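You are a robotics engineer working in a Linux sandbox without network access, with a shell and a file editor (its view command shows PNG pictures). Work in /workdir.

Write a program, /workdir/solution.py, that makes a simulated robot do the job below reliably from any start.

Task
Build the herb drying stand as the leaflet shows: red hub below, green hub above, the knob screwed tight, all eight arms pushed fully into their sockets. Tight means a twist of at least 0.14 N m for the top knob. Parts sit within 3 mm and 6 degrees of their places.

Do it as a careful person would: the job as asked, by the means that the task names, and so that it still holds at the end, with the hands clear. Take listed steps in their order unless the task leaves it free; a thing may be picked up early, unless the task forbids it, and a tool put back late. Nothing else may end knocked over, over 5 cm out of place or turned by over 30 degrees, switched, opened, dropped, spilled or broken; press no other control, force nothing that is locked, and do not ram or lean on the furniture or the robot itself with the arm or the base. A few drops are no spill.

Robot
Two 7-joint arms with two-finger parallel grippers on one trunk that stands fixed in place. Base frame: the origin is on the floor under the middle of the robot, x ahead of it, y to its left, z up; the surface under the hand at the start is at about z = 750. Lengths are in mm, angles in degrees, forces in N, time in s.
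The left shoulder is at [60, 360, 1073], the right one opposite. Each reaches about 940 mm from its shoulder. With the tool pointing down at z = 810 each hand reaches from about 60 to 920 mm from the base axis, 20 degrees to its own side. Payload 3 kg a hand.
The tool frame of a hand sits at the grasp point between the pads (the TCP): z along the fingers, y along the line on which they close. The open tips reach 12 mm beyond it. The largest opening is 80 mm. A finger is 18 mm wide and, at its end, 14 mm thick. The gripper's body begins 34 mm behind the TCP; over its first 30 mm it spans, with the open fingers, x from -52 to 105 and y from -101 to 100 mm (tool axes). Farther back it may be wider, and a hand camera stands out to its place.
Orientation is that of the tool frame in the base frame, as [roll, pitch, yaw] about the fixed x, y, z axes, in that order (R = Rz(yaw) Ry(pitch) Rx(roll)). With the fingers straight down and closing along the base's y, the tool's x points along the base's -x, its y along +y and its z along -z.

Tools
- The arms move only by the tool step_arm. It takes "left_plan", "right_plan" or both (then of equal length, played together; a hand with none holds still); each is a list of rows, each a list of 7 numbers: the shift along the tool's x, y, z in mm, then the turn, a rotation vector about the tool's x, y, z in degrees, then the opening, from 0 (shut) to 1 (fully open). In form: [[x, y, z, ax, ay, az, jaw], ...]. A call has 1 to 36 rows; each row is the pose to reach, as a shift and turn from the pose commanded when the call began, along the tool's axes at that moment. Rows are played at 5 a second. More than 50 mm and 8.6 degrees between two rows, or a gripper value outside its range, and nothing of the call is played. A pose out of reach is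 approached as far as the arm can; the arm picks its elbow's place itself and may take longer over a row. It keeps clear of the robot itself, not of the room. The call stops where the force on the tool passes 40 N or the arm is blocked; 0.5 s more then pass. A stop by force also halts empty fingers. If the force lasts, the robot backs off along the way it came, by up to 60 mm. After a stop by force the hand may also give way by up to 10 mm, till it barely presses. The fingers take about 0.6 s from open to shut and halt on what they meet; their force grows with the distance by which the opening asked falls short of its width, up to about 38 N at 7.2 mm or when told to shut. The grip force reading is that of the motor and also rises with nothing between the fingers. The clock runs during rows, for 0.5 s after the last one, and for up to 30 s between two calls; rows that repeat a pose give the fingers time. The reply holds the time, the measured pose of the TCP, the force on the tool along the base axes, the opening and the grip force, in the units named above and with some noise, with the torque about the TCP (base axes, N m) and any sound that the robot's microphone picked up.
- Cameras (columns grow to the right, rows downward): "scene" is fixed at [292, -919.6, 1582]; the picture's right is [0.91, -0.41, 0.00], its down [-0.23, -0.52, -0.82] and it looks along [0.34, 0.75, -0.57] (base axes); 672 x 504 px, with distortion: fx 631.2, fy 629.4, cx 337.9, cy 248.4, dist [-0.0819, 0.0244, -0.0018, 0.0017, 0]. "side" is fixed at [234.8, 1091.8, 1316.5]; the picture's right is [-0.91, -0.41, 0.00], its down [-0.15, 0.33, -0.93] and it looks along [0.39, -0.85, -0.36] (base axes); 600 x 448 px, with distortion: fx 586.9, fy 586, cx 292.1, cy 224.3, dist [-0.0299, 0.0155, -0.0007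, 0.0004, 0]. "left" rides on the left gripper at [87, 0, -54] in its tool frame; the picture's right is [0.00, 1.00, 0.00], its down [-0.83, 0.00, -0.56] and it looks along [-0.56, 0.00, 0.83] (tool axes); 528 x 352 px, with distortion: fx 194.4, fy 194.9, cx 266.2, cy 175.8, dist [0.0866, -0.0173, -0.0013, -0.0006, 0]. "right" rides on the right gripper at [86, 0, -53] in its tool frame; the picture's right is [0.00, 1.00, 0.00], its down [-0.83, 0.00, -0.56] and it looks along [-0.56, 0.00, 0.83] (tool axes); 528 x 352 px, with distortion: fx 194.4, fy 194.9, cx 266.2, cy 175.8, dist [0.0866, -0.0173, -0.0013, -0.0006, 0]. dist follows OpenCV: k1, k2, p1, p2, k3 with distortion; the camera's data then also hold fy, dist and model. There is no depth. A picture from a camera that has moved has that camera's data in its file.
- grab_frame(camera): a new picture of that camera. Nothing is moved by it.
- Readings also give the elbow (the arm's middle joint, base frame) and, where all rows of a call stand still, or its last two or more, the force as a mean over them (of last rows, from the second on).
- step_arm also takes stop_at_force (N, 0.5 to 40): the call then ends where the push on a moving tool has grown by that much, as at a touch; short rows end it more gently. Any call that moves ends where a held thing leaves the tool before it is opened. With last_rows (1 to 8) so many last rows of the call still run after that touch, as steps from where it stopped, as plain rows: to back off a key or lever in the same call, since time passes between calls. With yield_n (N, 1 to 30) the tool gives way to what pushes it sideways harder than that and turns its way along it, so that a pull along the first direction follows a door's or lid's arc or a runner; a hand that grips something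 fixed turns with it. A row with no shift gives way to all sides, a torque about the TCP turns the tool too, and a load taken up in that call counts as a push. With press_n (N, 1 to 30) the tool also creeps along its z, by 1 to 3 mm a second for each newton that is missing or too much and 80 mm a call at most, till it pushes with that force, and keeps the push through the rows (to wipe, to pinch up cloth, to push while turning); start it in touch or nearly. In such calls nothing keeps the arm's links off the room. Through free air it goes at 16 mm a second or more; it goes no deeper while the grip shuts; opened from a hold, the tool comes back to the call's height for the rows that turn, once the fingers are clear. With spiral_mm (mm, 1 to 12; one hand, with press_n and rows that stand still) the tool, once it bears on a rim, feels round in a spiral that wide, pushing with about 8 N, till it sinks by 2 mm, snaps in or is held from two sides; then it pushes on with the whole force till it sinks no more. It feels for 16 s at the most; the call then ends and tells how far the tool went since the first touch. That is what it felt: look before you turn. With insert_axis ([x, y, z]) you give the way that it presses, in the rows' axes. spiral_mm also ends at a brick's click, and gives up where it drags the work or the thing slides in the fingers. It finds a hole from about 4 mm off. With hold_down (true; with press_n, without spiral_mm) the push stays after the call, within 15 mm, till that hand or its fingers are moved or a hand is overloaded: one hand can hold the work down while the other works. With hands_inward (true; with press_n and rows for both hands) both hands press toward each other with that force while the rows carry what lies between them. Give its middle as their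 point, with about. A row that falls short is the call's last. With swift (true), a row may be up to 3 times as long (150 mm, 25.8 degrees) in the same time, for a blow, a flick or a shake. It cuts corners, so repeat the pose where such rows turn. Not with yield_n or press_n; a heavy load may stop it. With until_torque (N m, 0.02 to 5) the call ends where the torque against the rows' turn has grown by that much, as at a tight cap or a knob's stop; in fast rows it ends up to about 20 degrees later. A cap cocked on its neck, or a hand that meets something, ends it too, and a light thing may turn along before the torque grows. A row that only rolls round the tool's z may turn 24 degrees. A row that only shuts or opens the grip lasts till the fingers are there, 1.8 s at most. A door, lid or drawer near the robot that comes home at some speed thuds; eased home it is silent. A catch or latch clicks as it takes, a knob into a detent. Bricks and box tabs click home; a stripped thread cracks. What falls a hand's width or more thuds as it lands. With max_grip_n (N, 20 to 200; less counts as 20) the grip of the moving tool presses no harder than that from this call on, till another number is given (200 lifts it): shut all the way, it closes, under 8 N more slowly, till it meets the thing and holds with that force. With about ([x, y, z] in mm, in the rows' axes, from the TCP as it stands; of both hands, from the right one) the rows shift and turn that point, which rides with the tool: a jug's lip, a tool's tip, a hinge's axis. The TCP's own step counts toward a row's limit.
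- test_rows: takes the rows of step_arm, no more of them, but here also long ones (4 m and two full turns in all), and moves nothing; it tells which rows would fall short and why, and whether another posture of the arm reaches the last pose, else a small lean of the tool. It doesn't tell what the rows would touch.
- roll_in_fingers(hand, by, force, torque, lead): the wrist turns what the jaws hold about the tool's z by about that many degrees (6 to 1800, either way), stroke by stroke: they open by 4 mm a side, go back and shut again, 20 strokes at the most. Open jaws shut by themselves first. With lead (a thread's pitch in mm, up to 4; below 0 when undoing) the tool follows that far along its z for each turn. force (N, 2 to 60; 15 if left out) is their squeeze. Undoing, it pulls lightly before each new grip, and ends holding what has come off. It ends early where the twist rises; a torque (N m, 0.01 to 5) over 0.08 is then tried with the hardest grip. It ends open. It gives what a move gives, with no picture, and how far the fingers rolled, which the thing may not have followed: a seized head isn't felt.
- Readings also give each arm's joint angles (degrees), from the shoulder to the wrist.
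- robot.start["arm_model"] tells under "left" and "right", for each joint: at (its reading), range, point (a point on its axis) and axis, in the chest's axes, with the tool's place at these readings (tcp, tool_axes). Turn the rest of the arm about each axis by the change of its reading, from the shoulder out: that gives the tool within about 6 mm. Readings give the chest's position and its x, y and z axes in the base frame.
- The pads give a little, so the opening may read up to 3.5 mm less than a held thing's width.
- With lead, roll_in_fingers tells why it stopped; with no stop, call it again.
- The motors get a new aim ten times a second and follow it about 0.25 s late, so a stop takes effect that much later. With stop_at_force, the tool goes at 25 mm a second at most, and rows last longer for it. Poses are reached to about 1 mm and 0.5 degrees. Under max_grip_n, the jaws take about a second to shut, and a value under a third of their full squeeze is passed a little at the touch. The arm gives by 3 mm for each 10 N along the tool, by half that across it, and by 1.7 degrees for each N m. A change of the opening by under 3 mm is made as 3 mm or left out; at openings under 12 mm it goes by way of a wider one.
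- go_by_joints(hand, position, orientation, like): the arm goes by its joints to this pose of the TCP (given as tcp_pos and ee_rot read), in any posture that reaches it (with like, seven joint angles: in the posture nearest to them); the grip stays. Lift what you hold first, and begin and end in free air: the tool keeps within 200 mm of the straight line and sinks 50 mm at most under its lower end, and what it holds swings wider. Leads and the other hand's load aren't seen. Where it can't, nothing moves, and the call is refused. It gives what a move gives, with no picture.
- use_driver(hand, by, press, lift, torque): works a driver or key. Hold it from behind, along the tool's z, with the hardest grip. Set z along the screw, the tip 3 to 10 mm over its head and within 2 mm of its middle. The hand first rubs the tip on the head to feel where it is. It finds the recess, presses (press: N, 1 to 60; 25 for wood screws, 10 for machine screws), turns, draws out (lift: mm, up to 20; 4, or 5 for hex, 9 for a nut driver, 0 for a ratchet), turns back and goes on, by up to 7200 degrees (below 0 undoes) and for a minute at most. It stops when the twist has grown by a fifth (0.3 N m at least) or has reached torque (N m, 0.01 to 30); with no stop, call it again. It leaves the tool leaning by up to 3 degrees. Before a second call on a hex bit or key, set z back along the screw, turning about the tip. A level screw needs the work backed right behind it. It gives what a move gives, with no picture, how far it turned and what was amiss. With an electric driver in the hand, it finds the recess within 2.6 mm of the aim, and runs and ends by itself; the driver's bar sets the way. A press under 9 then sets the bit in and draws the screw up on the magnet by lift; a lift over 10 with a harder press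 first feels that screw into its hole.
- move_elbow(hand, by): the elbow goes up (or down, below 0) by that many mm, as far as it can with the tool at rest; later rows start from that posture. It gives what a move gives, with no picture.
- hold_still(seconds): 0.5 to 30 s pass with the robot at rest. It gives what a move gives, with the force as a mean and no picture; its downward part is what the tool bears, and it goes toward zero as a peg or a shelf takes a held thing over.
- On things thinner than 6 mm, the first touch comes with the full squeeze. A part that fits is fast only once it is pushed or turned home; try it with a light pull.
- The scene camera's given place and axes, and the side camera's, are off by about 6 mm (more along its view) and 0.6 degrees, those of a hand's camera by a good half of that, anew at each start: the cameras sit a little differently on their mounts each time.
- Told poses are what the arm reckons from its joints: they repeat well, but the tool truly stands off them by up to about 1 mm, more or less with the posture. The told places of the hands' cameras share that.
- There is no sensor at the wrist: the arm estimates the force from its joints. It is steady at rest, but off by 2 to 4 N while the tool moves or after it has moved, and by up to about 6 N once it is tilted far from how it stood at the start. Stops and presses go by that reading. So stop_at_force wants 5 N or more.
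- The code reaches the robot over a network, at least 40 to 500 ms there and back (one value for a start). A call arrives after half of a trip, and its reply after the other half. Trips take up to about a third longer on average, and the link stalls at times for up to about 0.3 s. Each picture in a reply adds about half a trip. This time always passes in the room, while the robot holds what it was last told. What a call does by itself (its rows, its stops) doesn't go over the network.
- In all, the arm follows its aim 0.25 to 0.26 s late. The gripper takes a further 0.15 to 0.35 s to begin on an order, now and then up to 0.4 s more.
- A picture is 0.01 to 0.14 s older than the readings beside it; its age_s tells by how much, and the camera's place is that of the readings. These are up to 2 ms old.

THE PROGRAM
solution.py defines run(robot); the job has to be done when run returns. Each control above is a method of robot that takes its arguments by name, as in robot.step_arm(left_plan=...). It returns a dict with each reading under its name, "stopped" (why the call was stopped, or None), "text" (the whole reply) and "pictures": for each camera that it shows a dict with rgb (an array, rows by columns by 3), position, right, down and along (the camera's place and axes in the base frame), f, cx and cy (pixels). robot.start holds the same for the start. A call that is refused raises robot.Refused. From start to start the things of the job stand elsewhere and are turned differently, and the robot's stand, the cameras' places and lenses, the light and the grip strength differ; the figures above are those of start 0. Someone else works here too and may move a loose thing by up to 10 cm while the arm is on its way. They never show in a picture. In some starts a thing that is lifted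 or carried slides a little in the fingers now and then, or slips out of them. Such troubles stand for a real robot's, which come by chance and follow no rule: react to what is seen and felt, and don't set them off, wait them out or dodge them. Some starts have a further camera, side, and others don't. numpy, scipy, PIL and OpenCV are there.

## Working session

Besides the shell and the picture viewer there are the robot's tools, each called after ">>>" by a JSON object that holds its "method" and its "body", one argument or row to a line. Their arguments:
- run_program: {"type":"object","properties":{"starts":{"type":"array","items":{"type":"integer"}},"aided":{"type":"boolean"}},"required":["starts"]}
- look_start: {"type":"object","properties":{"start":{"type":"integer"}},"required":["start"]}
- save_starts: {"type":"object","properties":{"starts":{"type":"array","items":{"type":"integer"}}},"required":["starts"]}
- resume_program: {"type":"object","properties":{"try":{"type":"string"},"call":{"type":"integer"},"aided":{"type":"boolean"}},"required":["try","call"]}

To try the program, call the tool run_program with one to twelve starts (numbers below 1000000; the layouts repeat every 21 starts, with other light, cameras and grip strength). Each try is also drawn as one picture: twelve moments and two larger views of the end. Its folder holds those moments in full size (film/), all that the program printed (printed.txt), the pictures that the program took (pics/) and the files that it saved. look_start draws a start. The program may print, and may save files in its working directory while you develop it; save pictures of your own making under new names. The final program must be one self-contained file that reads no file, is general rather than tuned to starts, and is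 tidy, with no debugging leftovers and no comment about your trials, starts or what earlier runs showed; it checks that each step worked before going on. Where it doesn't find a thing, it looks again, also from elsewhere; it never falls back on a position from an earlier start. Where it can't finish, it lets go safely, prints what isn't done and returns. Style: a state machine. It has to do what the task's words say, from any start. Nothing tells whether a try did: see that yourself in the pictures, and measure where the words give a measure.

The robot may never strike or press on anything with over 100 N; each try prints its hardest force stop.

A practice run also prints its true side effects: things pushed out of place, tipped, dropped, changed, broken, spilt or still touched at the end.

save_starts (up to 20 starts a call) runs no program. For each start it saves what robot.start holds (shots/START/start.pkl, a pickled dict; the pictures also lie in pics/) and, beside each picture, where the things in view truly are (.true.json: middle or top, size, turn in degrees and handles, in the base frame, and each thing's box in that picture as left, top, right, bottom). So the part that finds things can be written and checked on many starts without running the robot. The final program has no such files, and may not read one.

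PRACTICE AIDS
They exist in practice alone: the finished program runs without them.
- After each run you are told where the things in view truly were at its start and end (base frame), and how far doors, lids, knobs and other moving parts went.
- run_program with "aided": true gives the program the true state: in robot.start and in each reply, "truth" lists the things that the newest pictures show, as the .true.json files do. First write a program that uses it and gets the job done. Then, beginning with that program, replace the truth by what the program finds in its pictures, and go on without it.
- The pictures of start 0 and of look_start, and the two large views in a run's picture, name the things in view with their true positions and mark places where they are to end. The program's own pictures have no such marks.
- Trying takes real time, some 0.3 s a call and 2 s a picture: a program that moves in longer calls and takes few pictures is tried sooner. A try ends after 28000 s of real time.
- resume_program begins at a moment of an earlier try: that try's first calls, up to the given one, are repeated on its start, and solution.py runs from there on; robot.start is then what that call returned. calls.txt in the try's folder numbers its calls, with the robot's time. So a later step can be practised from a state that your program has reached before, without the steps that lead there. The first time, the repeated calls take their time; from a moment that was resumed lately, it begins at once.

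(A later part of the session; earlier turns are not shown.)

```bash
cd /workdir && cat src/d_vision.py
```

```text
# ----------------------------------------------------------------------------
# Vision: colours, and poses from edges
# ----------------------------------------------------------------------------

def ramp(value, none, full):
    return np.clip((value - none) / (full - none), 0, 1)


def likeness(rgb, colour):
    """How much each pixel looks like a material, from 0 to 1."""
    r, g, b = np.moveaxis(np.maximum(rgb, 0) + 6.0, -1, 0)
    warm, cool, top = np.log(r / g), np.log(b / g), np.maximum(np.maximum(r, g), b)
    if colour == "red":
        return ramp(warm, 0.42, 0.7) * ramp(warm + cool, -0.15, 0.15)
    if colour == "green":
        return ramp(warm, -0.1, -0.25) * ramp(cool, -0.12, -0.3)
    if colour == "wood":
        return ramp(warm - cool, 0.15, 0.4) * ramp(warm, 0.0, 0.1) * ramp(warm, 0.8, 0.6) * ramp(top, 45, 80)
    if colour == "brass":
        return ramp(cool, -0.35, -0.7) * ramp(warm, -0.05, 0.08) * ramp(warm, 0.7, 0.5)
    if colour == "brown":
        matt = ramp(warm, 0.18, 0.35) * ramp(cool, -0.15, -0.35) * ramp(top, 190, 140)
        return np.maximum(matt, 0.4 * ramp(warm, -0.02, 0.1) * ramp(top, 240, 205)) * ramp(warm, 1.0, 0.8)
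    if colour == "iron":
        return ramp(warm - cool, -0.12, 0.08) * ramp(warm - cool, 0.75, 0.5) * ramp(top, 210, 160)
    if colour == "rubber":
        return ramp(top, 140, 90)
    return ramp(warm - cool, 0.16, 0.02) * ramp(cool, -0.2, -0.1) * ramp(top, 35, 60)   # the blue mat


def camera_pose(picture):
    return frame(picture["position"], picture["along"], picture["right"])


def behind(eye, points, bodies, tools, grow):
    """Which points (base frame) one of the bodies, grown by some mm, hides from eye."""
    rays, reach = unit(points - eye), np.linalg.norm(points - eye, axis=1)
    found = np.zeros(len(points), bool)
    for body in bodies:
        back = inverse(body.placed(tools))
        found |= body.shape.hit(apply(back, eye), rays @ back[:3, :3].T, reach - 2.5 * grow, grow)
    return found


class View:
    """One picture of a hand's camera, with where both hands stood."""

    def __init__(self, picture, side, tools, widths, mounts):
        self.side, self.tools, self.mounts = side, tools, mounts
        self.width = widths[side]
        self.rgb = np.asarray(picture["rgb"], np.float32)
        self.lens = np.array([[picture["f"], 0, picture["cx"]],
                              [0, picture.get("fy", picture["f"]), picture["cy"]], [0, 0, 1.0]])
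        self.dist = np.asarray(picture.get("dist", np.zeros(5)), float)
        self.hands = [Body("hand", HERE, s, gripper_shape(widths[s], s != side)) for s in tools]

    @property
    def eye(self):
        return self.tools[self.side] @ self.mounts[self.side]

    def project(self, points):
        """Pixels of points that are given in the camera's frame."""
        x, y = np.clip(points[:, :2] / np.maximum(points[:, 2:], 1.0), -1.9, 1.9).T
        k1, k2, p1, p2, k3 = self.dist
        r2 = np.minimum(x * x + y * y, 3.6)
        gain = 1 + r2 * (k1 + r2 * (k2 + r2 * k3))
        bent = np.column_stack([x * gain + 2 * p1 * x * y + p2 * (r2 + 2 * x * x),
                                y * gain + 2 * p2 * x * y + p1 * (r2 + 2 * y * y)])
        return bent * np.diag(self.lens)[:2] + self.lens[:2, 2]

    def within(self, pixels, margin=5):
        return np.all((pixels > margin) & (pixels < np.array(self.rgb.shape[1::-1]) - 1 - margin), axis=-1)

    def sample(self, pixels):
        pixels = pixels.astype(np.float32)
        return cv2.remap(self.rgb, pixels[..., 0], pixels[..., 1], cv2.INTER_CUBIC, borderMode=cv2.BORDER_REPLICATE)

    def hidden(self, points, bodies):
        return behind(self.eye[:3, 3], points, bodies + self.hands, self.tools, 1.0)


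class Edges:
    """The edges that a body should show in a view, and what the picture has near them."""

    def __init__(self, view, eye, body, others):
        self.view, self.shape = view, body.shape
        placed = body.placed(view.tools)
        T = inverse(eye) @ placed
        origin = inverse(T)[:3, 3]
        rows, keep = body.shape.edges(origin)
        seen = apply(T, rows[:, :3])
        keep &= (seen[:, 2] > 15) & view.within(view.project(seen))
        rows = rows[keep]
        reach = np.linalg.norm(rows[:, :3] - origin, axis=1)
        rays = unit(rows[:, :3] - origin)
        keep = ~body.shape.hit(origin, rays, reach - 0.5, -0.15)
        keep[keep] = ~view.hidden(apply(placed, rows[keep, :3]), [b for b in others if b is not body])
        keep &= np.linalg.norm(np.cross(rays, rows[:, 3:6]), axis=1) > 0.15
        rows, rays = rows[keep], rays[keep]

        across = unit(np.cross(rays, rows[:, 3:6]))
        one, two = (body.shape.hit(origin, unit(rays + s * across * 1.5 / view.lens[0, 0]), 1e4) for s in (1, -1))
        across[np.where(rows[:, 9] == HOLE, np.sum(across * rows[:, 6:9], 1) < 0, one & ~two)] *= -1
        keep = rows[:, 9] != SMOOTH
        keep[~keep] = ~body.shape.hit(origin, unit(rays + across * 0.3 / view.lens[0, 0])[~keep], 1e4)
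        rows, across = rows[keep], across[keep]
        self.hole = rows[:, 9] == HOLE
        self.outline = (one != two)[keep] & ~self.hole

        self.points = apply(T, rows[:, :3])
        self.pixels = view.project(self.points)
        along = view.project(apply(T, rows[:, :3] + 0.1 * rows[:, 3:6])) - self.pixels
        self.normals = unit(along[:, ::-1] * (1, -1))
        outward = view.project(apply(T, rows[:, :3] + 0.1 * across)) - self.pixels
        self.normals *= np.where(np.sum(outward * self.normals, 1) < 0, -1, 1)[:, None]

    def search(self, span):
        """For each point the offset (px) of the best edge within span along its normal, and its weight."""
        steps = np.arange(-span - 3, span + 3.01, 0.5)
        line = self.pixels[:, None] + steps[:, None] * self.normals[:, None]
        along = (self.normals[:, ::-1] * (1, -1))[:, None]
        profile = sum(self.view.sample(line + k * along) for k in (-1, 0, 1)) / 3
        n = len(steps) - 10

        def at(values, k):
            return values[:, 5 + k:5 + k + n]

        change = (at(profile, 2) - at(profile, -2)) / 2 + at(profile, 1) - at(profile, -1)
        strength = np.linalg.norm(change, axis=2)
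        like = likeness(profile, self.shape.colour)
        inner, outer = (at(like, -3) + at(like, -5)) / 2, (at(like, 3) + at(like, 5)) / 2
        fits = np.where(self.outline[:, None], (0.05 + inner) * (1 - 0.75 * outer), 0.1 + 0.4 * np.maximum(inner, outer))
        fits = np.where(self.hole[:, None], (change.sum(2) < 0) * (0.3 + 0.7 * inner), fits)
        worth = fits * ramp(strength, 6, 40)
        peak = np.zeros_like(strength, bool)
        peak[:, 1:-1] = (strength[:, 1:-1] >= strength[:, :-2]) & (strength[:, 1:-1] > strength[:, 2:])
        offsets = steps[5:-5]
        best = np.argmax(peak * worth * strength ** 0.3 * np.exp(-(offsets / span) ** 2), 1).clip(1, n - 2)
        row = np.arange(len(best))
        a, b, c = (strength[row, best + k] for k in (-1, 0, 1))
        fine = 0.25 * np.clip((a - c) / np.minimum(a - 2 * b + c, -1e-6), -1, 1)
        return offsets[best] + fine, (peak * worth)[row, best]

    def slopes(self, T):
        """How the points move along their normals (px) as a frame at T (camera's frame) shifts and turns."""
        gradient = np.column_stack([np.sum((self.view.project(self.points + 0.05 * d) - self.pixels) * self.normals, 1)
                                    for d in (X, Y, Z)]) / 0.05 @ T[:3, :3]
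        return np.hstack([gradient, np.radians(np.cross(apply(inverse(T), self.points), gradient))])


class Free:
    """Bodies whose common pose is to be measured, and how far it may be off along and about the axes of pivot.

    Riders move with them, but their edges are not looked at."""

    def __init__(self, bodies, spread, pivot=None, riders=()):
        self.bodies, self.riders, self.spread = bodies, list(riders), np.asarray(spread, float)
        self.pivot = bodies[0].T @ shift(z=MIDDLE[bodies[0].kind]) if pivot is None else pivot
        self.rests = [inverse(self.pivot) @ body.T for body in bodies + self.riders]
        self.step = np.zeros(6)
        self.tally = np.zeros((1, 2))   # for each view, how many edge points were expected and how many found

    def place(self, step):
        self.step = step
        for body, rest in zip(self.bodies + self.riders, self.rests):
            body.T = self.pivot @ nudge(step) @ rest

    @property
    def in_view(self):
        return self.tally[:, 0].sum() >= 30

    def match(self, views=slice(None)):
        """The share of the expected edges that were found."""
        expected, found = self.tally[views].sum(0)
        return found / max(expected, 20)

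    def lever(self, point, tools):
        """How a point (base frame) that rides with the bodies moves with their step."""
        T = self.bodies[0].placed(tools) @ inverse(self.rests[0])
        return T[:3, :3] @ np.hstack([np.eye(3), np.radians(np.cross(np.eye(3), apply(inverse(T), point))).T])


VIEW_SPREAD = np.array([0.35, 0.35, 0.35, 0.08, 0.08, 0.08, 0.15])   # camera's pose and the outlines' bias (px)
MOUNT_SPREAD = np.array([4.0, 4.0, 5.0, 0.4, 0.4, 0.4])


def fit(views, free, others=(), spans=(6, 4, 3, 2, 2), told_mount=None):
    """Moves the free bodies until their edges lie on those of the views; gives the covariance of their steps.

    With told_mount, the mount of the views' camera is measured too."""
    moving = [body for f in free for body in f.bodies]
    others = moving + [body for body in others if body not in moving]
    lead = 6 * len(free) + 6
    spread = np.concatenate([f.spread for f in free] + [MOUNT_SPREAD] + [VIEW_SPREAD] * len(views))
    drift = np.zeros((len(views), 7))
    mounts, side = views[0].mounts, views[0].side
    for span in spans:
        off = np.zeros(6) if told_mount is None else between(told_mount, mounts[side])
        H = np.diag(spread ** -2.0)
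        pull = -np.concatenate([f.step for f in free] + [off, drift.ravel()]) / spread ** 2
        for i, f in enumerate(free):
            f.tally = np.zeros((len(views), 2))
            for (v, view), (body, rest) in product(enumerate(views), zip(f.bodies, f.rests)):
                eye = view.eye @ nudge(drift[v, :6])
                edges = Edges(view, eye, body, others)
                if len(edges.points) < 4:
                    continue
                offset, weight = edges.search(span + 1.5 * body.shape.roughness)
                miss = offset - drift[v, 6] * edges.outline
                J = np.zeros((len(miss), len(spread)))
                J[:, 6 * i:6 * i + 6] = edges.slopes(inverse(eye) @ body.placed(view.tools) @ inverse(rest))
                camera = -edges.slopes(HERE)
                J[:, lead - 6:lead] = camera * (told_mount is not None)
                J[:, lead + 7 * v:lead + 7 * v + 7] = np.column_stack([camera, edges.outline])
                plain = edges.outline | edges.hole
                slack = 1 + body.shape.roughness * view.lens[0, 0] / edges.points[:, 2]
                f.tally[v] += plain.sum(), np.sum(plain * ramp(weight, 0.02, 0.25) * ramp(np.abs(miss) / slack, 1.6, 0.8))
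                weight = weight / (1 + (miss / slack / (0.3 * span)) ** 2) ** 1.5 / (0.7 * slack) ** 2
                H += J.T @ (J * weight[:, None])
                pull += J.T @ (weight * miss)
        variances = np.linalg.inv(H)
        step = variances @ pull
        drift += step[lead:].reshape(-1, 7)
        if told_mount is not None:
            mounts[side] = mounts[side] @ nudge(step[lead - 6:lead])
        for i, f in enumerate(free):
            f.place(f.step + step[6 * i:6 * i + 6])
    return variances


def measure(views, free, others=(), tries=6, enough=0.85):
    """Fits from the believed pose, and from others near it as long as the match is poor; gives the best match."""
    dice = np.random.default_rng(tries)
    begin, best = free.step, None
    for k in range(tries):
        free.place(begin + dice.normal(size=6) * free.spread * 0.7 * (k > 0))
        fit(views, [free], others)
        if best is None or free.match() > best[0] + 0.01:
            best = free.match(), free.step, free.tally
        if best[0] > enough:
            break
    free.place(best[1])
    free.tally = best[2]
    return best[0]
```

```bash
cd /workdir && cat src/e_arm.py src/f_rig.py src/g_room.py
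```

```text
# ----------------------------------------------------------------------------
# The arms: postures, and how near they come to things
# ----------------------------------------------------------------------------

SIDES = ("left", "right")
SIGN = {"left": 1.0, "right": -1.0}
OTHER = {"left": "right", "right": "left"}
DOWN = turn(Y, 180)
JOINT_LOW = np.array([-164, -99, -164, 6, -164, -33, -209.0])
JOINT_HIGH = np.array([164, 99, 164, 174, 164, 179, 119.0])
UPPER_ARM, FOREARM, ELBOW_OFFSET, WRIST_OFFSET, HAND_LENGTH = 316.0, 384.0, 82.5, 88.0, 207.0


def spin(axis, radians):
    """Rotation matrices about one of the axes 0, 1, 2."""
    radians = np.asarray(radians, float)
    R = np.zeros(radians.shape + (3, 3))
    i, j = (axis + 1) % 3, (axis + 2) % 3
    R[..., axis, axis] = 1
    R[..., i, i] = R[..., j, j] = np.cos(radians)
    R[..., j, i] = np.sin(radians)
    R[..., i, j] = -R[..., j, i]
    return R


class Linkage:
    """One arm's kinematics; joint angles as the robot reads them."""

    def __init__(self, side, chest):
        self.shoulder = np.asarray(chest, float) + (60.0, 360.0 * SIGN[side], 0.0)
        self.sense = np.array([-SIGN[side], 1, -SIGN[side], -1, -SIGN[side], -1, -SIGN[side]])
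        self.zero = np.array([0, 0, 0, 0, 0, 180.0, 0])

    def forward(self, joints):
        """Elbows, wrists and tool poses for rows of joint angles."""
        q = np.radians(np.atleast_2d(joints) * self.sense + self.zero).T
        R = spin(2, q[0]) @ spin(1, q[1]) @ spin(2, q[2])
        elbow = self.shoulder + R @ (ELBOW_OFFSET, 0, UPPER_ARM)
        R = R @ spin(1, -q[3])
        wrist = elbow + R @ (-ELBOW_OFFSET, 0, FOREARM)
        R = R @ spin(2, q[4]) @ spin(1, -q[5])
        tools = np.tile(HERE, (len(wrist), 1, 1))
        tools[:, :3, 3] = wrist + R @ (WRIST_OFFSET, 0, -HAND_LENGTH)
        tools[:, :3, :3] = R @ DOWN[:3, :3] @ spin(2, q[6])
        return elbow, wrist, tools

    def may_reach(self, places, ways):
        """Whether the arm is long enough for tools at these places that point these ways."""
        back = places - HAND_LENGTH * ways - self.shoulder
        return np.hypot(np.sum(back * ways, -1), np.linalg.norm(np.cross(back, ways), axis=-1) - WRIST_OFFSET) < 718

    def postures(self, T):
        """The postures within the joints' ranges that put the tool at T, as rows of joint angles."""
        last = np.radians(np.arange(JOINT_LOW[6], JOINT_HIGH[6], 1.5) * self.sense[6])
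        R6 = T[:3, :3] @ spin(2, -last) @ DOWN[:3, :3]
        back = np.einsum("nji,nj->ni", R6, self.shoulder - T[:3, 3] + R6 @ (WRIST_OFFSET, 0, -HAND_LENGTH))
        a, b = np.hypot(UPPER_ARM, ELBOW_OFFSET), np.hypot(FOREARM, ELBOW_OFFSET)
        cos = (np.sum(back ** 2, 1) - a * a - b * b) / (2 * a * b)
        q4 = -np.arccos(cos.clip(-1, 1)) - np.arctan2(ELBOW_OFFSET, UPPER_ARM) - np.arctan2(ELBOW_OFFSET, FOREARM)
        sx, _, sz = (spin(1, q4) @ (-ELBOW_OFFSET, 0, -UPPER_ARM) + (ELBOW_OFFSET, 0, -FOREARM)).T
        ok = (np.abs(cos) < 1) & (np.abs(back[:, 1]) < np.abs(sx))
        q5 = np.arcsin(-back[ok, 1] / sx[ok])
        q5 = np.r_[q5, np.pi - q5]
        last, R6, back, q4, sx, sz = (np.concatenate([v[ok], v[ok]]) for v in (last, R6, back, q4, sx, sz))
        q6 = np.arctan2(back[:, 0], back[:, 2]) - np.arctan2(sx * np.cos(q5), sz)
        R = R6 @ spin(1, q6) @ spin(2, -q5) @ spin(1, q4)
        q1, q2, q3 = np.arctan2(R[:, 1, 2], R[:, 0, 2]), np.arccos(R[:, 2, 2].clip(-1, 1)), np.arctan2(R[:, 2, 1], -R[:, 2, 0])
        q = np.vstack([np.column_stack([q1 + k * np.pi, q2 * (1 - 2 * k), q3 + k * np.pi, q4, q5, q6, last]) for k in (0, 1)])
        middle = (JOINT_LOW + JOINT_HIGH) / 2
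        joints = middle + wrap((np.degrees(q) - self.zero) * self.sense - middle)
        return joints[np.all((joints > JOINT_LOW + 2) & (joints < JOINT_HIGH - 2), 1) & (joints[:, 3] > 35)]

    @staticmethod
    def strain(joints):
        """How awkward postures are: near a joint's end, stretched out or with the elbow swung far."""
        room = np.minimum(joints - JOINT_LOW, JOINT_HIGH - joints)
        return (3 * np.sum(ramp(room, 25, 0) ** 2, -1) + 4 * ramp(joints[..., 3], 65, 35) ** 2
                + (joints[..., 2] / 50) ** 2 + (joints[..., 0] / 120) ** 2 + (joints[..., 4] / 160) ** 2)

    def easiest(self, T, near=None, bond=1.0):
        """The strain and joint angles of the best posture for T, kept close to near if given."""
        joints = self.postures(T)
        if not len(joints):
            return np.inf, None
        cost = self.strain(joints)
        if near is not None:
            cost = cost + bond * np.sum(((joints - near) / 60) ** 2, 1)
        return cost.min(), joints[cost.argmin()]


# ----------------------------------------------------------------------------
# The robot: readings, rows and pictures
# ----------------------------------------------------------------------------

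FULL_OPENING = 80.0


def line(A, B, pace=45.0, swing=8.0):
    """Poses from A (left out) straight to B, at most pace mm and swing degrees apart."""
    step = between(A, B)
    n = int(np.ceil(max(np.linalg.norm(step[:3]) / pace, np.linalg.norm(step[3:]) / swing, 1)))
    return [A @ nudge(step * k / n) for k in range(1, n + 1)]


class Rig:
    def __init__(self, robot):
        self.robot = robot
        self.links = {s: Linkage(s, robot.start["chest position"]) for s in SIDES}
        self.tools, self.widths, self.joints, self.forces, self.torques = {}, {}, {}, {}, {}
        self.read(robot.start)
        self.openings = dict(self.widths)
        self.told_mounts = {s: inverse(self.tools[s]) @ camera_pose(robot.start["pictures"][s]) for s in SIDES}
        self.mounts = dict(self.told_mounts)

    def read(self, reply):
        self.reply = reply
        for s in SIDES:
            axes = Rotation.from_euler("xyz", reply[s + "_ee_rot"], degrees=True).as_matrix()
            self.tools[s] = pose(reply[s + "_tcp_pos"], axes)
            self.widths[s] = float(reply[s + "_width"])
            self.joints[s] = np.array(reply[s + "_joint angles"], float)
            self.forces[s] = np.array(reply[s + "_force"], float)
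            self.torques[s] = np.array(reply[s + "_ft_torque"], float)
        return reply["stopped"] if "stopped" in reply else None

    def play(self, paths, **options):
        """Takes the hands through lists of poses; tells why it was stopped, if it was."""
        count = max(len(path) for path in paths.values())
        paths = {s: path + path[-1:] * (count - len(path)) for s, path in paths.items()}
        for begin in range(0, count, 20):
            plans = {}
            for s, path in paths.items():
                start = self.tools[s] if begin == 0 else path[begin - 1]
                jaw = float(np.clip(self.openings[s] / FULL_OPENING, 0, 1))
                plans[s + "_plan"] = [[*map(float, between(start, T)), jaw] for T in path[begin:begin + 20]]
            stopped = self.read(self.robot.step_arm(**plans, **options))
            if stopped:
                return stopped
        return None

    def go(self, goals, pace=45.0, swing=8.0, rest=0, **options):
        return self.play({s: line(self.tools[s], T, pace, swing) + [T] * rest for s, T in goals.items()}, **options)

    def still(self, sides, rows=1, **options):
        """Rows that leave the commanded poses as they are."""
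        plans = {s + "_plan": [[0.0] * 6 + [float(np.clip(self.openings[s] / FULL_OPENING, 0, 1))]] * rows for s in sides}
        return self.read(self.robot.step_arm(**plans, **options))

    def grip(self, openings, **options):
        self.openings.update(openings)
        return self.still(openings, 2, **options)

    def swing_to(self, side, T, joints):
        angles = Rotation.from_matrix(T[:3, :3]).as_euler("xyz", degrees=True)
        return self.read(self.robot.go_by_joints(hand=side, position=T[:3, 3].tolist(), orientation=angles.tolist(),
                                                 like=joints.tolist()))

    def look(self, side):
        picture = self.robot.grab_frame(camera=side)["pictures"][side]
        return View(picture, side, dict(self.tools), dict(self.widths), self.mounts)


# ----------------------------------------------------------------------------
# Free space: clearances, ways and places to look from
# ----------------------------------------------------------------------------

CORNERS = np.array([(i, j, k) for i in (-1, 1) for j in (-1, 1) for k in (-1, 1)], float)
HAND_CLOUD = gripper_shape(60).cloud(16.0)
HAND_BALLS = np.array([(0, 50, -5, 10), (0, -50, -5, 10), (0, 72, -70, 31), (0, -72, -70, 31), (0, 0, -70, 35),
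                       (88, 0, -58, 18), (0, 0, -130, 55), (0, 0, -210, 48.0)])   # centres and radii, inside an open hand
FAR_AWAY = 1e4 * Z
BALL_RADII = np.array([48, 48, 50, 62, 78, 72, 65, 65, 70.0])


def arm_balls(link, joints):
    """Centres of balls that cover an arm from the back of the hand to the elbow."""
    elbow, wrist, tool = (v[0] for v in link.forward(joints))
    return np.vstack([apply(tool, np.outer((-150, -190, -225), Z)), wrist + np.outer(np.linspace(0, 1, 6), elbow - wrist)])


class Board:
    """The work board: the pose of its top's middle and its half sizes. The leaflet leans back behind it."""
    THICKNESS, RIM = 9.0, 10.0

    def __init__(self, T, half):
        self.T, self.half, self.top = T, np.asarray(half, float), T[2, 3]

    def inside(self, points):
        """How far points lie inside the board's outline."""
        return (self.half - np.abs(apply(inverse(self.T), points)[..., :2])).min(-1)

    def height(self, points):
        return self.top - self.THICKNESS * (self.inside(points) < -2)

    def gap(self, points, headroom=0.0):
        x, y, z = apply(inverse(self.T), points).T
        before = self.half[0] + 58 + 0.5 * z - x + np.clip(np.abs(y) - 280, 0, 100)
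        return np.minimum(points[:, 2] - self.height(points) - headroom, before)


class Space:
    """The room as one hand meets it; the other hand counts at each of the tool poses in visits.

    Headroom keeps the hand that much higher over the board, where things may lie that it doesn't know of."""

    def __init__(self, rig, board, side, bodies, visits, headroom):
        self.link, self.board, self.headroom, other = rig.links[side], board, headroom, OTHER[side]
        carried = np.vstack([HAND_CLOUD] + [apply(b.T, CLOUDS[b.kind]) for b in bodies if b.hand == other])
        clouds = [apply(b.T, CLOUDS[b.kind]) for b in bodies if b.hand is None] + [apply(T, carried) for T in visits]
        self.points = np.vstack(clouds + [FAR_AWAY])
        self.tree = cKDTree(self.points)
        balls = arm_balls(rig.links[other], rig.joints[other]) - rig.tools[other][:3, 3]
        self.balls = np.vstack([balls + place for place in [T[:3, 3] for T in visits] or [FAR_AWAY]])
        self.radii = np.resize(BALL_RADII, len(self.balls)) + 10
        self.load = np.vstack([apply(b.T, CLOUDS[b.kind][::3]) for b in bodies if b.hand == side] + [np.zeros((0, 3))])

    def hand_gap(self, T, width):
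        """The hand's least distance from anything; the body counts as a little bigger than it is."""
        boxes = hand_boxes(round(width))
        centres, halves = boxes[:, :3], boxes[:, 12:] + 3.0 * (np.arange(len(boxes)) >= 6)[:, None]
        gap = self.board.gap(apply(T, (centres[:, None] + CORNERS * halves[:, None]).reshape(-1, 3)), self.headroom).min()
        near = self.tree.query_ball_point(apply(T, -70 * Z), 190)
        points = apply(inverse(T), np.vstack([self.points[near], self.balls]))
        beyond = np.abs(points[:, None] - centres) - halves
        distance = (np.linalg.norm(np.maximum(beyond, 0), axis=2) + np.minimum(beyond.max(2), 0)).min(1)
        distance[len(near):] -= self.radii
        return min(gap, distance.min(), 50.0)

    def gaps(self, points, most=70.0):
        """The points' distances from anything."""
        flat = points.reshape(-1, 3)
        gaps = np.minimum(self.tree.query(flat, distance_upper_bound=most)[0], self.board.gap(flat, self.headroom))
        return np.minimum(gaps, np.min(cdist(flat, self.balls) - self.radii, axis=1)).reshape(points.shape[:-1])

    def arm_gap(self, joints):
        return np.min(self.gaps(arm_balls(self.link, joints), 120) - BALL_RADII)

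    def load_gap(self, T):
        return np.min(self.gaps(apply(T, self.load)), initial=np.inf) - 4

    def gap(self, joints, width):
        T = self.link.forward(joints)[2][0]
        return min(self.hand_gap(T, width), self.arm_gap(joints), self.load_gap(T))

    def clear(self, stops, width, margin):
        """Whether a way through postures keeps the margin; at its ends it may be as near as they are."""
        ends = [min(self.gap(q, width), margin) - 2 for q in (stops[0], stops[-1])]
        way = np.vstack([np.linspace(a, b, 2 + int(np.abs(b - a) @ JOINT_LEVERS / 25))[1:] for a, b in zip(stops, stops[1:])])
        gone = np.cumsum(np.abs(np.diff(np.vstack([stops[0], way]), axis=0)) @ JOINT_LEVERS)
        wanted = np.minimum(np.minimum(ends[0] + 0.08 * gone, ends[1] + 0.08 * (gone[-1] - gone)), margin)
        order = np.argsort(np.arange(len(way)) * 0.618 % 1)
        return all(self.gap(way[k], width) >= wanted[k] for k in order)

    def route(self, start, goal, width):
        """Postures through which the joints take the arm clear of everything to goal, or None."""
        def moved(joints, offset):
            return self.link.easiest(shift(*offset) @ self.link.forward(joints)[2][0], joints, 4.0)[1]

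        ways = [[]]
        middle = (start + goal) / 2
        aside = np.sign(self.link.shoulder[1])
        for offset in ((0, 0, 60), (-40, 0, 120), (-110, 40 * aside, 80), (-90, 0, 200), (-30, 110 * aside, 90),
                       (-200, 100 * aside, 160), (-180, 0, 280)):
            a, m, b = (moved(q, offset) for q in (start, middle, goal))
            ways += [way for way in ([m], [a], [b], [a, b], [a, m, b]) if all(q is not None for q in way)]
        ways = [[start] + way + [goal] for way in ways]
        ways.sort(key=lambda way: np.sum(np.abs(np.diff(way, axis=0)) @ JOINT_LEVERS) + 100 * len(way))
        for margin in (28, 14):
            for way in ways:
                if self.clear(way, width, margin):
                    return way[1:]
        return None


JOINT_LEVERS = np.radians([700, 700, 350, 450, 220, 240, 130])   # mm that the hand may go for a degree of each joint


@lru_cache(maxsize=None)
def hand_boxes(width):
    return gripper_shape(width).boxes


def vantages(rig, space, side, points, bodies, wish, distance, seed):
    """Tool poses and postures from which the hand's camera has a good view of points, the best first.

    wish rates rows of ways from the points to the camera, and of the tool's axes: the lower, the better."""
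    target, link, mount = points.mean(0), rig.links[side], rig.mounts[side]
    low, high = (0, 0, 0, -0.95, -0.65, distance[0]), (2 * np.pi, 2 * np.pi, 1, 0.95, 0.3, distance[1])
    yaw, slant, lean, u, v, far = np.random.default_rng(seed).uniform(low, high, (40000, 6)).T
    R = spin(2, slant) @ spin(0, np.radians(100) * lean) @ spin(2, yaw) @ DOWN[:3, :3]
    ray = unit(np.column_stack([u, v, np.ones_like(u)]))
    way = -np.einsum("nij,nj->ni", R @ mount[:3, :3], ray)
    places = target + far[:, None] * way - R @ mount[:3, 3]
    seen = far[:, None, None] * ray[:, None] + (points - target) @ (R @ mount[:3, :3])
    outside = np.mean(np.any(np.abs(seen[..., :2]) > seen[..., 2:] * (1.15, 0.78), axis=2), axis=1)
    cost = 8 * outside + 0.6 * u * u + (far - distance[0]) / 70 + 0.6 * lean ** 2 + wish(way, R)

    order = np.argsort(cost)
    order = order[link.may_reach(places[order], R[order, :, 2])]
    balls = places[order, None] + HAND_BALLS[:, :3] @ R[order].transpose(0, 2, 1)
    order = order[np.all(space.gaps(balls) > HAND_BALLS[:, 3] + 12, axis=1)]

    hands = [Body("hand", HERE, s, gripper_shape(rig.widths[s], s != side)) for s in SIDES]
    found = []
    for k in order[:600]:
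        if len(found) > 2 and cost[k] > found[2][0]:
            break
        T = pose(places[k], R[k])
        gap = min(space.hand_gap(T, rig.widths[side]), space.load_gap(T))
        strain, joints = link.easiest(T, rig.joints[side], 0.12) if gap > 14 else (np.inf, None)
        if joints is None or (len(found) > 2 and cost[k] + strain > found[2][0]):
            continue
        gap = min(gap, space.arm_gap(joints))
        if gap > 14:
            covered = behind((T @ mount)[:3, 3], points, bodies + hands, {**rig.tools, side: T}, 2.0).mean()
            found.append((cost[k] + strain + 6 * covered + 2 * ramp(gap, 35, 14), T, joints))
            found.sort(key=first)
    return [option[1:] for option in found[:6]]
```

```bash
cd /workdir && cat src/h_find.py src/i_plan.py
```

```text
# ----------------------------------------------------------------------------
# Finding things: the board by its mat, the parts by their colour and outline
# ----------------------------------------------------------------------------

TABLE_HEIGHT = 750.0
CELL = 2.0
LYING = turn(Y, -90)   # the axis level, x up
FINE_CLOUDS = {kind: shape.cloud(1.5) for kind, shape in SHAPES.items()}
ON_RESTS = {"post": 23.0, "arm": 14.0}   # how high the rests hold the long things' axes
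RISE = {"foot": 6.0, "post": 20.0, "arm": 12.0}   # the height over the board at which a kind is looked for


class TopView:
    """A view laid out on a level plane around the pose T, as if seen from above."""

    def __init__(self, view, T, half, known=()):
        self.eye, self.T = view.eye[:3, 3], T
        u, v = np.meshgrid(*[np.arange(-h, h, CELL) for h in half], indexing="ij")
        self.points = apply(T, np.stack([u, v, 0 * u], -1))
        points = self.points.reshape(-1, 3)
        seen = apply(inverse(view.eye), points)
        pixels = view.project(seen)
        shown = (seen[:, 2] > 0.4 * np.linalg.norm(seen, axis=1)) & view.within(pixels, 2)
        beyond = points[shown] + 40 * unit(points[shown] - self.eye)
        shown[shown] = ~behind(self.eye, beyond, view.hands + list(known), view.tools, 2.0)
        self.shown = shown.reshape(u.shape)
        self.rgb = view.sample(pixels.reshape(*u.shape, 2))

    def share(self, colour, unseen=0.0):
        return np.where(self.shown, likeness(self.rgb, colour), unseen).astype(np.float32)

    def response(self, share, kind, T):
        """How well the colour shares fit the outline that a thing at T would show, with its middle over each cell."""
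        back = inverse(self.T)
        eye, points = apply(back, self.eye), apply(back @ T, FINE_CLOUDS[kind])
        flat = eye + (points - eye) * eye[2] / (eye[2] - points[:, 2:])
        cells = np.round((flat - apply(back @ T, MIDDLE[kind] * Z))[:, :2] / CELL).astype(int)
        reach = np.abs(cells).max(0) + 5
        inner = np.zeros(2 * reach + 1, np.uint8)
        inner[tuple((cells + reach).T)] = 1
        outer = cv2.dilate(inner, np.ones((7, 7))) - inner
        inner = cv2.erode(inner, np.ones((2, 2)))
        return cv2.filter2D(share, -1, inner / inner.sum() - outer / outer.sum(), borderType=cv2.BORDER_CONSTANT)

    def best_place(self, share, kind, T, near):
        """The best response within the cells near, and T shifted to that place."""
        response = np.where(near, self.response(share, kind, T), -1)
        place = self.points[np.unravel_index(response.argmax(), near.shape)]
        return float(response.max()), shift(*(place - apply(T, MIDDLE[kind] * Z))[:2]) @ T


def find_board(views):
    """The board whose mat the views show, or None."""
    tops = [TopView(view, shift(750, 0, TABLE_HEIGHT + Board.THICKNESS), (400, 850)) for view in views]
    mat = sum(top.share("mat") for top in tops) / np.maximum(sum(top.shown * 1 for top in tops), 1) > 0.45
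    mat = cv2.morphologyEx(mat.astype(np.uint8), cv2.MORPH_OPEN, np.ones((9, 9)))
    count, labels, stats, _ = cv2.connectedComponentsWithStats(mat)
    if count < 2 or stats[1:, cv2.CC_STAT_AREA].max() * CELL ** 2 < 5e4:
        return None
    points = tops[0].points[labels == 1 + stats[1:, cv2.CC_STAT_AREA].argmax()]
    boxes = [(turn(Z, yaw), np.percentile(apply(turn(Z, -yaw), points[::7]), (0.5, 99.5), axis=0)) for yaw in np.arange(-30, 30, 0.5)]
    T, (low, high) = min(boxes, key=lambda box: np.prod(np.diff(box[1], axis=0)[0, :2]))
    return Board(T @ pose((low + high) / 2), (high - low)[:2] / 2 * 1.01 + Board.RIM)


@lru_cache(maxsize=None)
def ways_to_lie(kind):
    """For each way in which a thing may rest on level ground: its poses at all headings, the middle over the origin."""
    def lying(tilt, height, period, step):
        T = shift(z=height) @ tilt @ shift(z=-MIDDLE[kind])
        return [turn(Z, yaw) @ T for yaw in np.arange(0, period, step)]

    if kind in HUBS:
        return [lying(HERE, 13, 90, 7.5), lying(DOWN, 13, 90, 7.5)]
    if kind == "spacer":
        return [[HERE], lying(LYING, 15, 180, 15)]
    if kind == "knob":
        return [[HERE], lying(LYING, 14, 360, 20)]
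    if kind == "post":
        return [lying(LYING, height, 360, 4) for height in (ON_RESTS[kind], 15)]
    if kind == "arm":
        return [lying(LYING, height, 180, 5) for height in (ON_RESTS[kind], 6)]
    return [[HERE]]


def spot(view, board, kind, known, count):
    """Places in a view that look like a kind of thing: for each a score and the poses that it may have there."""
    top = TopView(view, board.T @ shift(x=20, z=RISE.get(kind, 14.0)), board.half + (55, 35), known)
    share = top.share(SHAPES[kind].colour, 0.2)
    if SHAPES[kind].colour == "wood":
        ground = top.eye + (top.points - top.eye) * (top.eye[2] - board.top) / (top.eye[2] - top.T[2, 3])
        share *= board.inside(ground) > Board.RIM + 2
    ways = ways_to_lie(kind)
    under = pose((*top.eye[:2], board.top), board.T[:3, :3])
    long = kind in ON_RESTS
    rough = np.array([top.response(share, kind, under @ T) for T in ways[0]])
    peaks, found = rough.max(0), []
    for _ in range(count):
        cell = np.unravel_index(peaks.argmax(), peaks.shape)
        if peaks[cell] < 0.15:
            break
        place = top.points[cell]
        near = np.linalg.norm(top.points - place, axis=-1) < 20
        ground = pose((*place[:2], board.height(place)), board.T[:3, :3])
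        likely = np.argsort(-rough[:, near].max(1))[:6]
        groups = [ground @ np.array(ways[0])[likely]] if long else [ground @ np.array(way) for way in ways]
        if kind in HUBS and abs(board.inside(place) + 8) < 25:
            groups += [[over_edge(board, T, tilt) for T in groups[0]] for tilt in (10, 20)]
        options = [max((top.best_place(share, kind, T, near) for T in group), key=first) for group in groups]
        score, T = max(options, key=first)
        if score > 0.25:
            found.append((score, [option for rating, option in options if rating > score - 0.15]))
        covered = cKDTree(apply(T, CLOUDS[kind])[:, :2]).query(top.points[..., :2], distance_upper_bound=18)[0] < 18
        peaks[near | covered] = 0
    return found


def over_edge(board, T, tilt):
    """A hub's pose, tilted as it would be with one side on the board's nearest edge and the other on the table."""
    middle = apply(T, MIDDLE["red"] * Z)
    local = apply(inverse(board.T), middle)[:2]
    k = np.argmin(board.half - np.abs(local))
    outward = board.T[:3, k] * np.sign(local[k])
    return pose((*middle[:2], board.top + 3.5 + 0.28 * tilt)) @ turn(np.cross(Z, outward), tilt) @ pose(-middle) @ T


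def recognise(view, board, kind, known, count=2):
    """The things of a kind that a view shows apart from the known ones, as (rating, body), the best first."""
    found = []
    for score, poses in spot(view, board, kind, known, count):
        rolls = (0, 30, 60) if kind == "post" else (0,)
        match, body = best_of(view, board, kind, [T @ turn(Z, roll) for T in poses for roll in rolls], known)
        if kind not in ON_RESTS and body.T[2, 2] < 0.7:
            match, body = best_of(view, board, kind, [body.T] + look_alikes(view, board, body), known)
        if match > 0.5:
            found.append((score + match, body))
    return sorted(found, key=first, reverse=True)


def best_of(view, board, kind, poses, known):
    """The match and the body that fit a view best from one of the poses; lying tipped over takes a better match."""
    bodies = [Body(kind, T) for T in poses]
    matches = np.array([measure([view], resting(body, board, 5), known, 14 if kind == "knob" else 4) for body in bodies])
    tipped = np.array([kind not in ON_RESTS and body.T[2, 2] < 0.7 for body in bodies])
    best = np.argmax(matches - 0.06 * tipped - 0.015 * (np.arange(len(poses)) > 0))
    return matches[best], bodies[best]


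def look_alikes(view, board, body):
    """Other poses along the line of sight that look much the same: on or off the rests, or standing upright."""
    eye, middle = view.eye[:3, 3], body.middle
    if body.kind in ON_RESTS:
        ways = [(way[0][2, 3], body.T) for way in ways_to_lie(body.kind)]
        ways = [(z, T) for z, T in ways if abs(board.height(middle) + z - middle[2]) > 3]
    else:
        ways = [(MIDDLE[body.kind], turn(Z, heading(body.T[:3, 1])))] if body.T[2, 2] < 0.7 else []
    places = [eye + (middle - eye) * (board.height(middle) + z - eye[2]) / (middle[2] - eye[2]) for z, _ in ways]
    return [pose(place, T[:3, :3]) @ shift(z=-MIDDLE[body.kind]) for place, (_, T) in zip(places, ways)]


def resting(body, board, doubt):
    """A body at rest, free to be measured: it may be off by doubt mm along the ground.

    If it is near to lying flat, it is taken to do so."""
    axis, middle = body.T[:3, 2], body.middle
    rise, tilt = 2.5, 4.0
    for way in ways_to_lie(body.kind):
        height = board.height(middle) + apply(way[0], MIDDLE[body.kind] * Z)[2]
        if abs(angle(axis, Z) - angle(way[0][:3, 2], Z)) < 4 and abs(middle[2] - height) < 3.5:
            level = axis * (Z if abs(axis[2]) > 0.7 else X + Y)
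            body.T = frame((*middle[:2], height), level, body.T[:3, 0]) @ shift(z=-MIDDLE[body.kind])
            rise, tilt = 0.5, 0.5
    roll, yaw = 12 if body.kind == "post" else tilt, 2 if body.kind in ON_RESTS else 5
    return Free([body], [doubt, doubt, rise, roll, tilt, yaw], frame(body.middle, Z, body.T[:3, 2] + 1e-3 * X))


# ----------------------------------------------------------------------------
# Planning: which hand holds a thing where, so that it can be both taken and put in place
# ----------------------------------------------------------------------------

APPROACH, LIFT = 45.0, 50.0


class Grasp(NamedTuple):
    T: np.ndarray        # the tool's pose in the thing's frame
    width: float         # what the opening reads when the thing is held
    cost: float

    @property
    def opening(self):
        return self.width + 18


@lru_cache(maxsize=None)
def grasps(kind):
    """The ways in which a thing can be held."""
    def around(base, width, leans, cost, yaws=range(0, 360, 15), depth=0.0):
        """Across base's z, with the hand leaning away from that axis."""
        return [Grasp(base @ turn(Z, yaw) @ turn(Y, sign * lean) @ DOWN @ shift(z=-depth), width, cost(lean))
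                for yaw, lean in product(yaws, leans) for sign in (1, -1)[:1 + (lean > 0)]]

    if kind in HUBS:
        notches = np.arange(0, 360, 90) + 45 * (kind == "red")
        found = around(shift(z=12), 42.8, np.arange(0, 38, 7.5), lambda lean: (lean / 32) ** 4, notches, 5)
        for k in range(4):
            found += around(socket(kind, k) @ shift(z=-8), 17.6, range(30, 101, 10), lambda lean: 1.2 + ((lean - 60) / 50) ** 2, depth=2)
        return found
    if kind in ("spacer", "knob"):
        base, width = (shift(z=20), 29.4) if kind == "spacer" else (shift(z=18), 27.9)
        return (around(base, width, range(0, 76, 15), lambda lean: (lean / 55) ** 2)
                + around(base @ shift(z=2), width, range(39, 52, 3), lambda lean: 5.0, range(0, 360, 10), depth=5.5))
    if kind == "foot":
        return around(shift(z=32), 41.7, range(0, 22, 7), lambda lean: (lean / 30) ** 2)
    if kind == "post":
        return around(shift(z=88), 21.6, range(55, 106, 10), lambda lean: ((lean - 85) / 35) ** 2)
    return [grasp for z, depth in product((50, 65, 80, 95), (3, 7.3)) for grasp in
            around(shift(z=z), 11.1, range(50, 111, 10), lambda lean: ((lean - 85) / 40) ** 2 + ((z - 70) / 35) ** 2 + 2 * (depth > 5), depth=depth)]


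def relabelled(body):
    """The poses that a thing can as well be said to have."""
    ends = [HERE]
    if body.kind in ("spacer", "arm"):
        ends.append(shift(z=2 * MIDDLE[body.kind]) @ turn(X, 180))
    T = body.T
    if body.kind in ("spacer", "knob", "arm") and abs(T[2, 2]) < 0.9:
        T = frame(T[:3, 3], T[:3, 2], Z)
    return [T @ end for end in ends]


class Goal(NamedTuple):
    """Where a thing is let go, the pose from which it goes straight there, and what speaks against this choice."""
    T: np.ndarray
    before: np.ndarray
    cost: float = 0.0


class Plan(NamedTuple):
    cost: float
    side: str
    T: np.ndarray        # the thing's pose before it is taken
    grasp: Grasp
    goal: Goal


class Reach:
    """What it costs a hand to stand at tool poses."""

    def __init__(self, space):
        self.space, self.known = space, {}

    def __call__(self, T, opening):
        key = opening, *np.round(T[:3, 1:].ravel() * np.tile((50, 50, 1), 3)).astype(int)
            self.known[key] = self.rate(T, opening)

    def rate(self, T, opening):
        if T[2, 2] > 0.3 or not self.space.link.may_reach(T[:3, 3], T[:3, 2]):
            return np.inf, None
        strain, joints = self.space.link.easiest(T)
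        gap = self.space.hand_gap(T, opening) if joints is not None else 0
        if gap < 1 or self.space.arm_gap(joints) < 0:
            return np.inf, None
        return strain + 2 * ramp(gap, 4, 1), joints

    def along(self, poses, opening):
        """The greatest cost on straight ways through the poses."""
        return max(self(T, opening)[0] for A, B in zip(poses, poses[1:]) for T in [A] + line(A, B, 16))


def best_goal(reach, grasp, goals, start, limit=np.inf):
    """The cost and the goal to which a thing in this grasp is best taken from the posture start."""
    options = []
    for goal in goals:
        if goal.cost < limit:
            cost, joints = reach(goal.T @ grasp.T, grasp.opening)
            if joints is not None:
                options.append((cost, goal.cost + np.sum(((joints - start) / 220) ** 2), goal))
    best = limit, None
    for cost, extra, goal in sorted(options, key=lambda option: option[0] + option[1]):
        if cost + extra >= best[0]:
            break
        T = goal.T @ grasp.T
        cost = extra + (cost + reach.along([goal.before @ grasp.T, T, T @ shift(z=-APPROACH)], grasp.opening)) / 2
        if cost < best[0]:
            best = cost, goal
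    return best


def make_plan(bench, body, goals, lift=LIFT * Z, avoid=()):
    """The easiest way for a hand to take a thing to one of the goals, or None; avoid lists tool poses that failed."""
    best = Plan(np.inf, None, None, None, None)
    for side in sorted(SIDES, key=lambda side: -SIGN[side] * body.middle[1]):
        taking, carrying = Reach(bench.space(side, visits=[])), Reach(bench.space(side, body, visits=[]))
        options = []
        for T, grasp in product(relabelled(body), grasps(body.kind)):
            tool = T @ grasp.T
            if grasp.cost < best.cost and (tool[2, 2] < -0.45 or tool[2, 3] > bench.board.top + 60):
                cost = grasp.cost + sum(2 * np.exp(-np.sum((between(tool, other) / 15) ** 2)) for other in avoid)
                options.append((cost + taking(tool, grasp.opening)[0], cost, T, grasp))
        for least, cost, T, grasp in sorted(options, key=first):
            if least >= best.cost:
                break
            tool = T @ grasp.T
            rest, goal = best_goal(carrying, grasp, goals, taking(tool, grasp.opening)[1], best.cost - least)
            if goal is not None:
                worst = max(taking.along([tool @ shift(z=-APPROACH), tool], grasp.opening),
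                            carrying.along([tool, pose(lift) @ tool], grasp.width))
                best = min(best, Plan((least + cost + worst) / 2 + rest, side, T, grasp, goal), key=first)
    return best if best.side else None


class Joint(NamedTuple):
    """How a part goes on its host, down its own z."""
    host: str
    seat: np.ndarray     # the part's place in the host's frame
    entry: float         # how far above that place the two meet
    headings: int        # in how many ways it fits round its axis
    releases: tuple      # how far above its place it may be let go; below floor it is pushed home
    floor: float = 0.0   # how far above its place it comes to rest


def on_post(kind):
    return shift(z=SEAT[kind] - SEAT["post"])


def in_socket(hub, k):
    return Joint(hub, socket(hub, k) @ shift(z=-SOCKET_DEPTH), SOCKET_DEPTH, 24, (-2,))


JOINTS = {"post": Joint("foot", shift(z=SEAT["post"]), 22.0, 4, (-1,)),
          "red": Joint("post", on_post("red"), POST_TOP - on_post("red")[2, 3], 4, (1, 12, 24, 36, 50)),
          "spacer": Joint("post", on_post("spacer"), POST_TOP - on_post("spacer")[2, 3], 24, (1, 12, 24)),
          "green": Joint("post", on_post("green"), POST_TOP - on_post("green")[2, 3], 4, (1,)),
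          "knob": Joint("green", shift(z=SEAT["knob"] - SEAT["green"]), 12.0, 24, (6.0,), 7.1),
          **{f"{hub} arm {k + 1}": in_socket(hub, k) for hub in HUBS for k in range(4)}}
HOVER = 5.0


def kind_of(name):
    return "arm" if "arm" in name else name


def seat_goals(joint, host):
    """The ways in which a part can be put on its host at the pose host."""
    seats = [host @ joint.seat @ turn(Z, 360 * k / joint.headings) for k in range(joint.headings)]
    return [Goal(T @ shift(z=release), T @ shift(z=joint.entry + HOVER + 25), max(release, 0) / 30)
            for T in seats for release in joint.releases]
```

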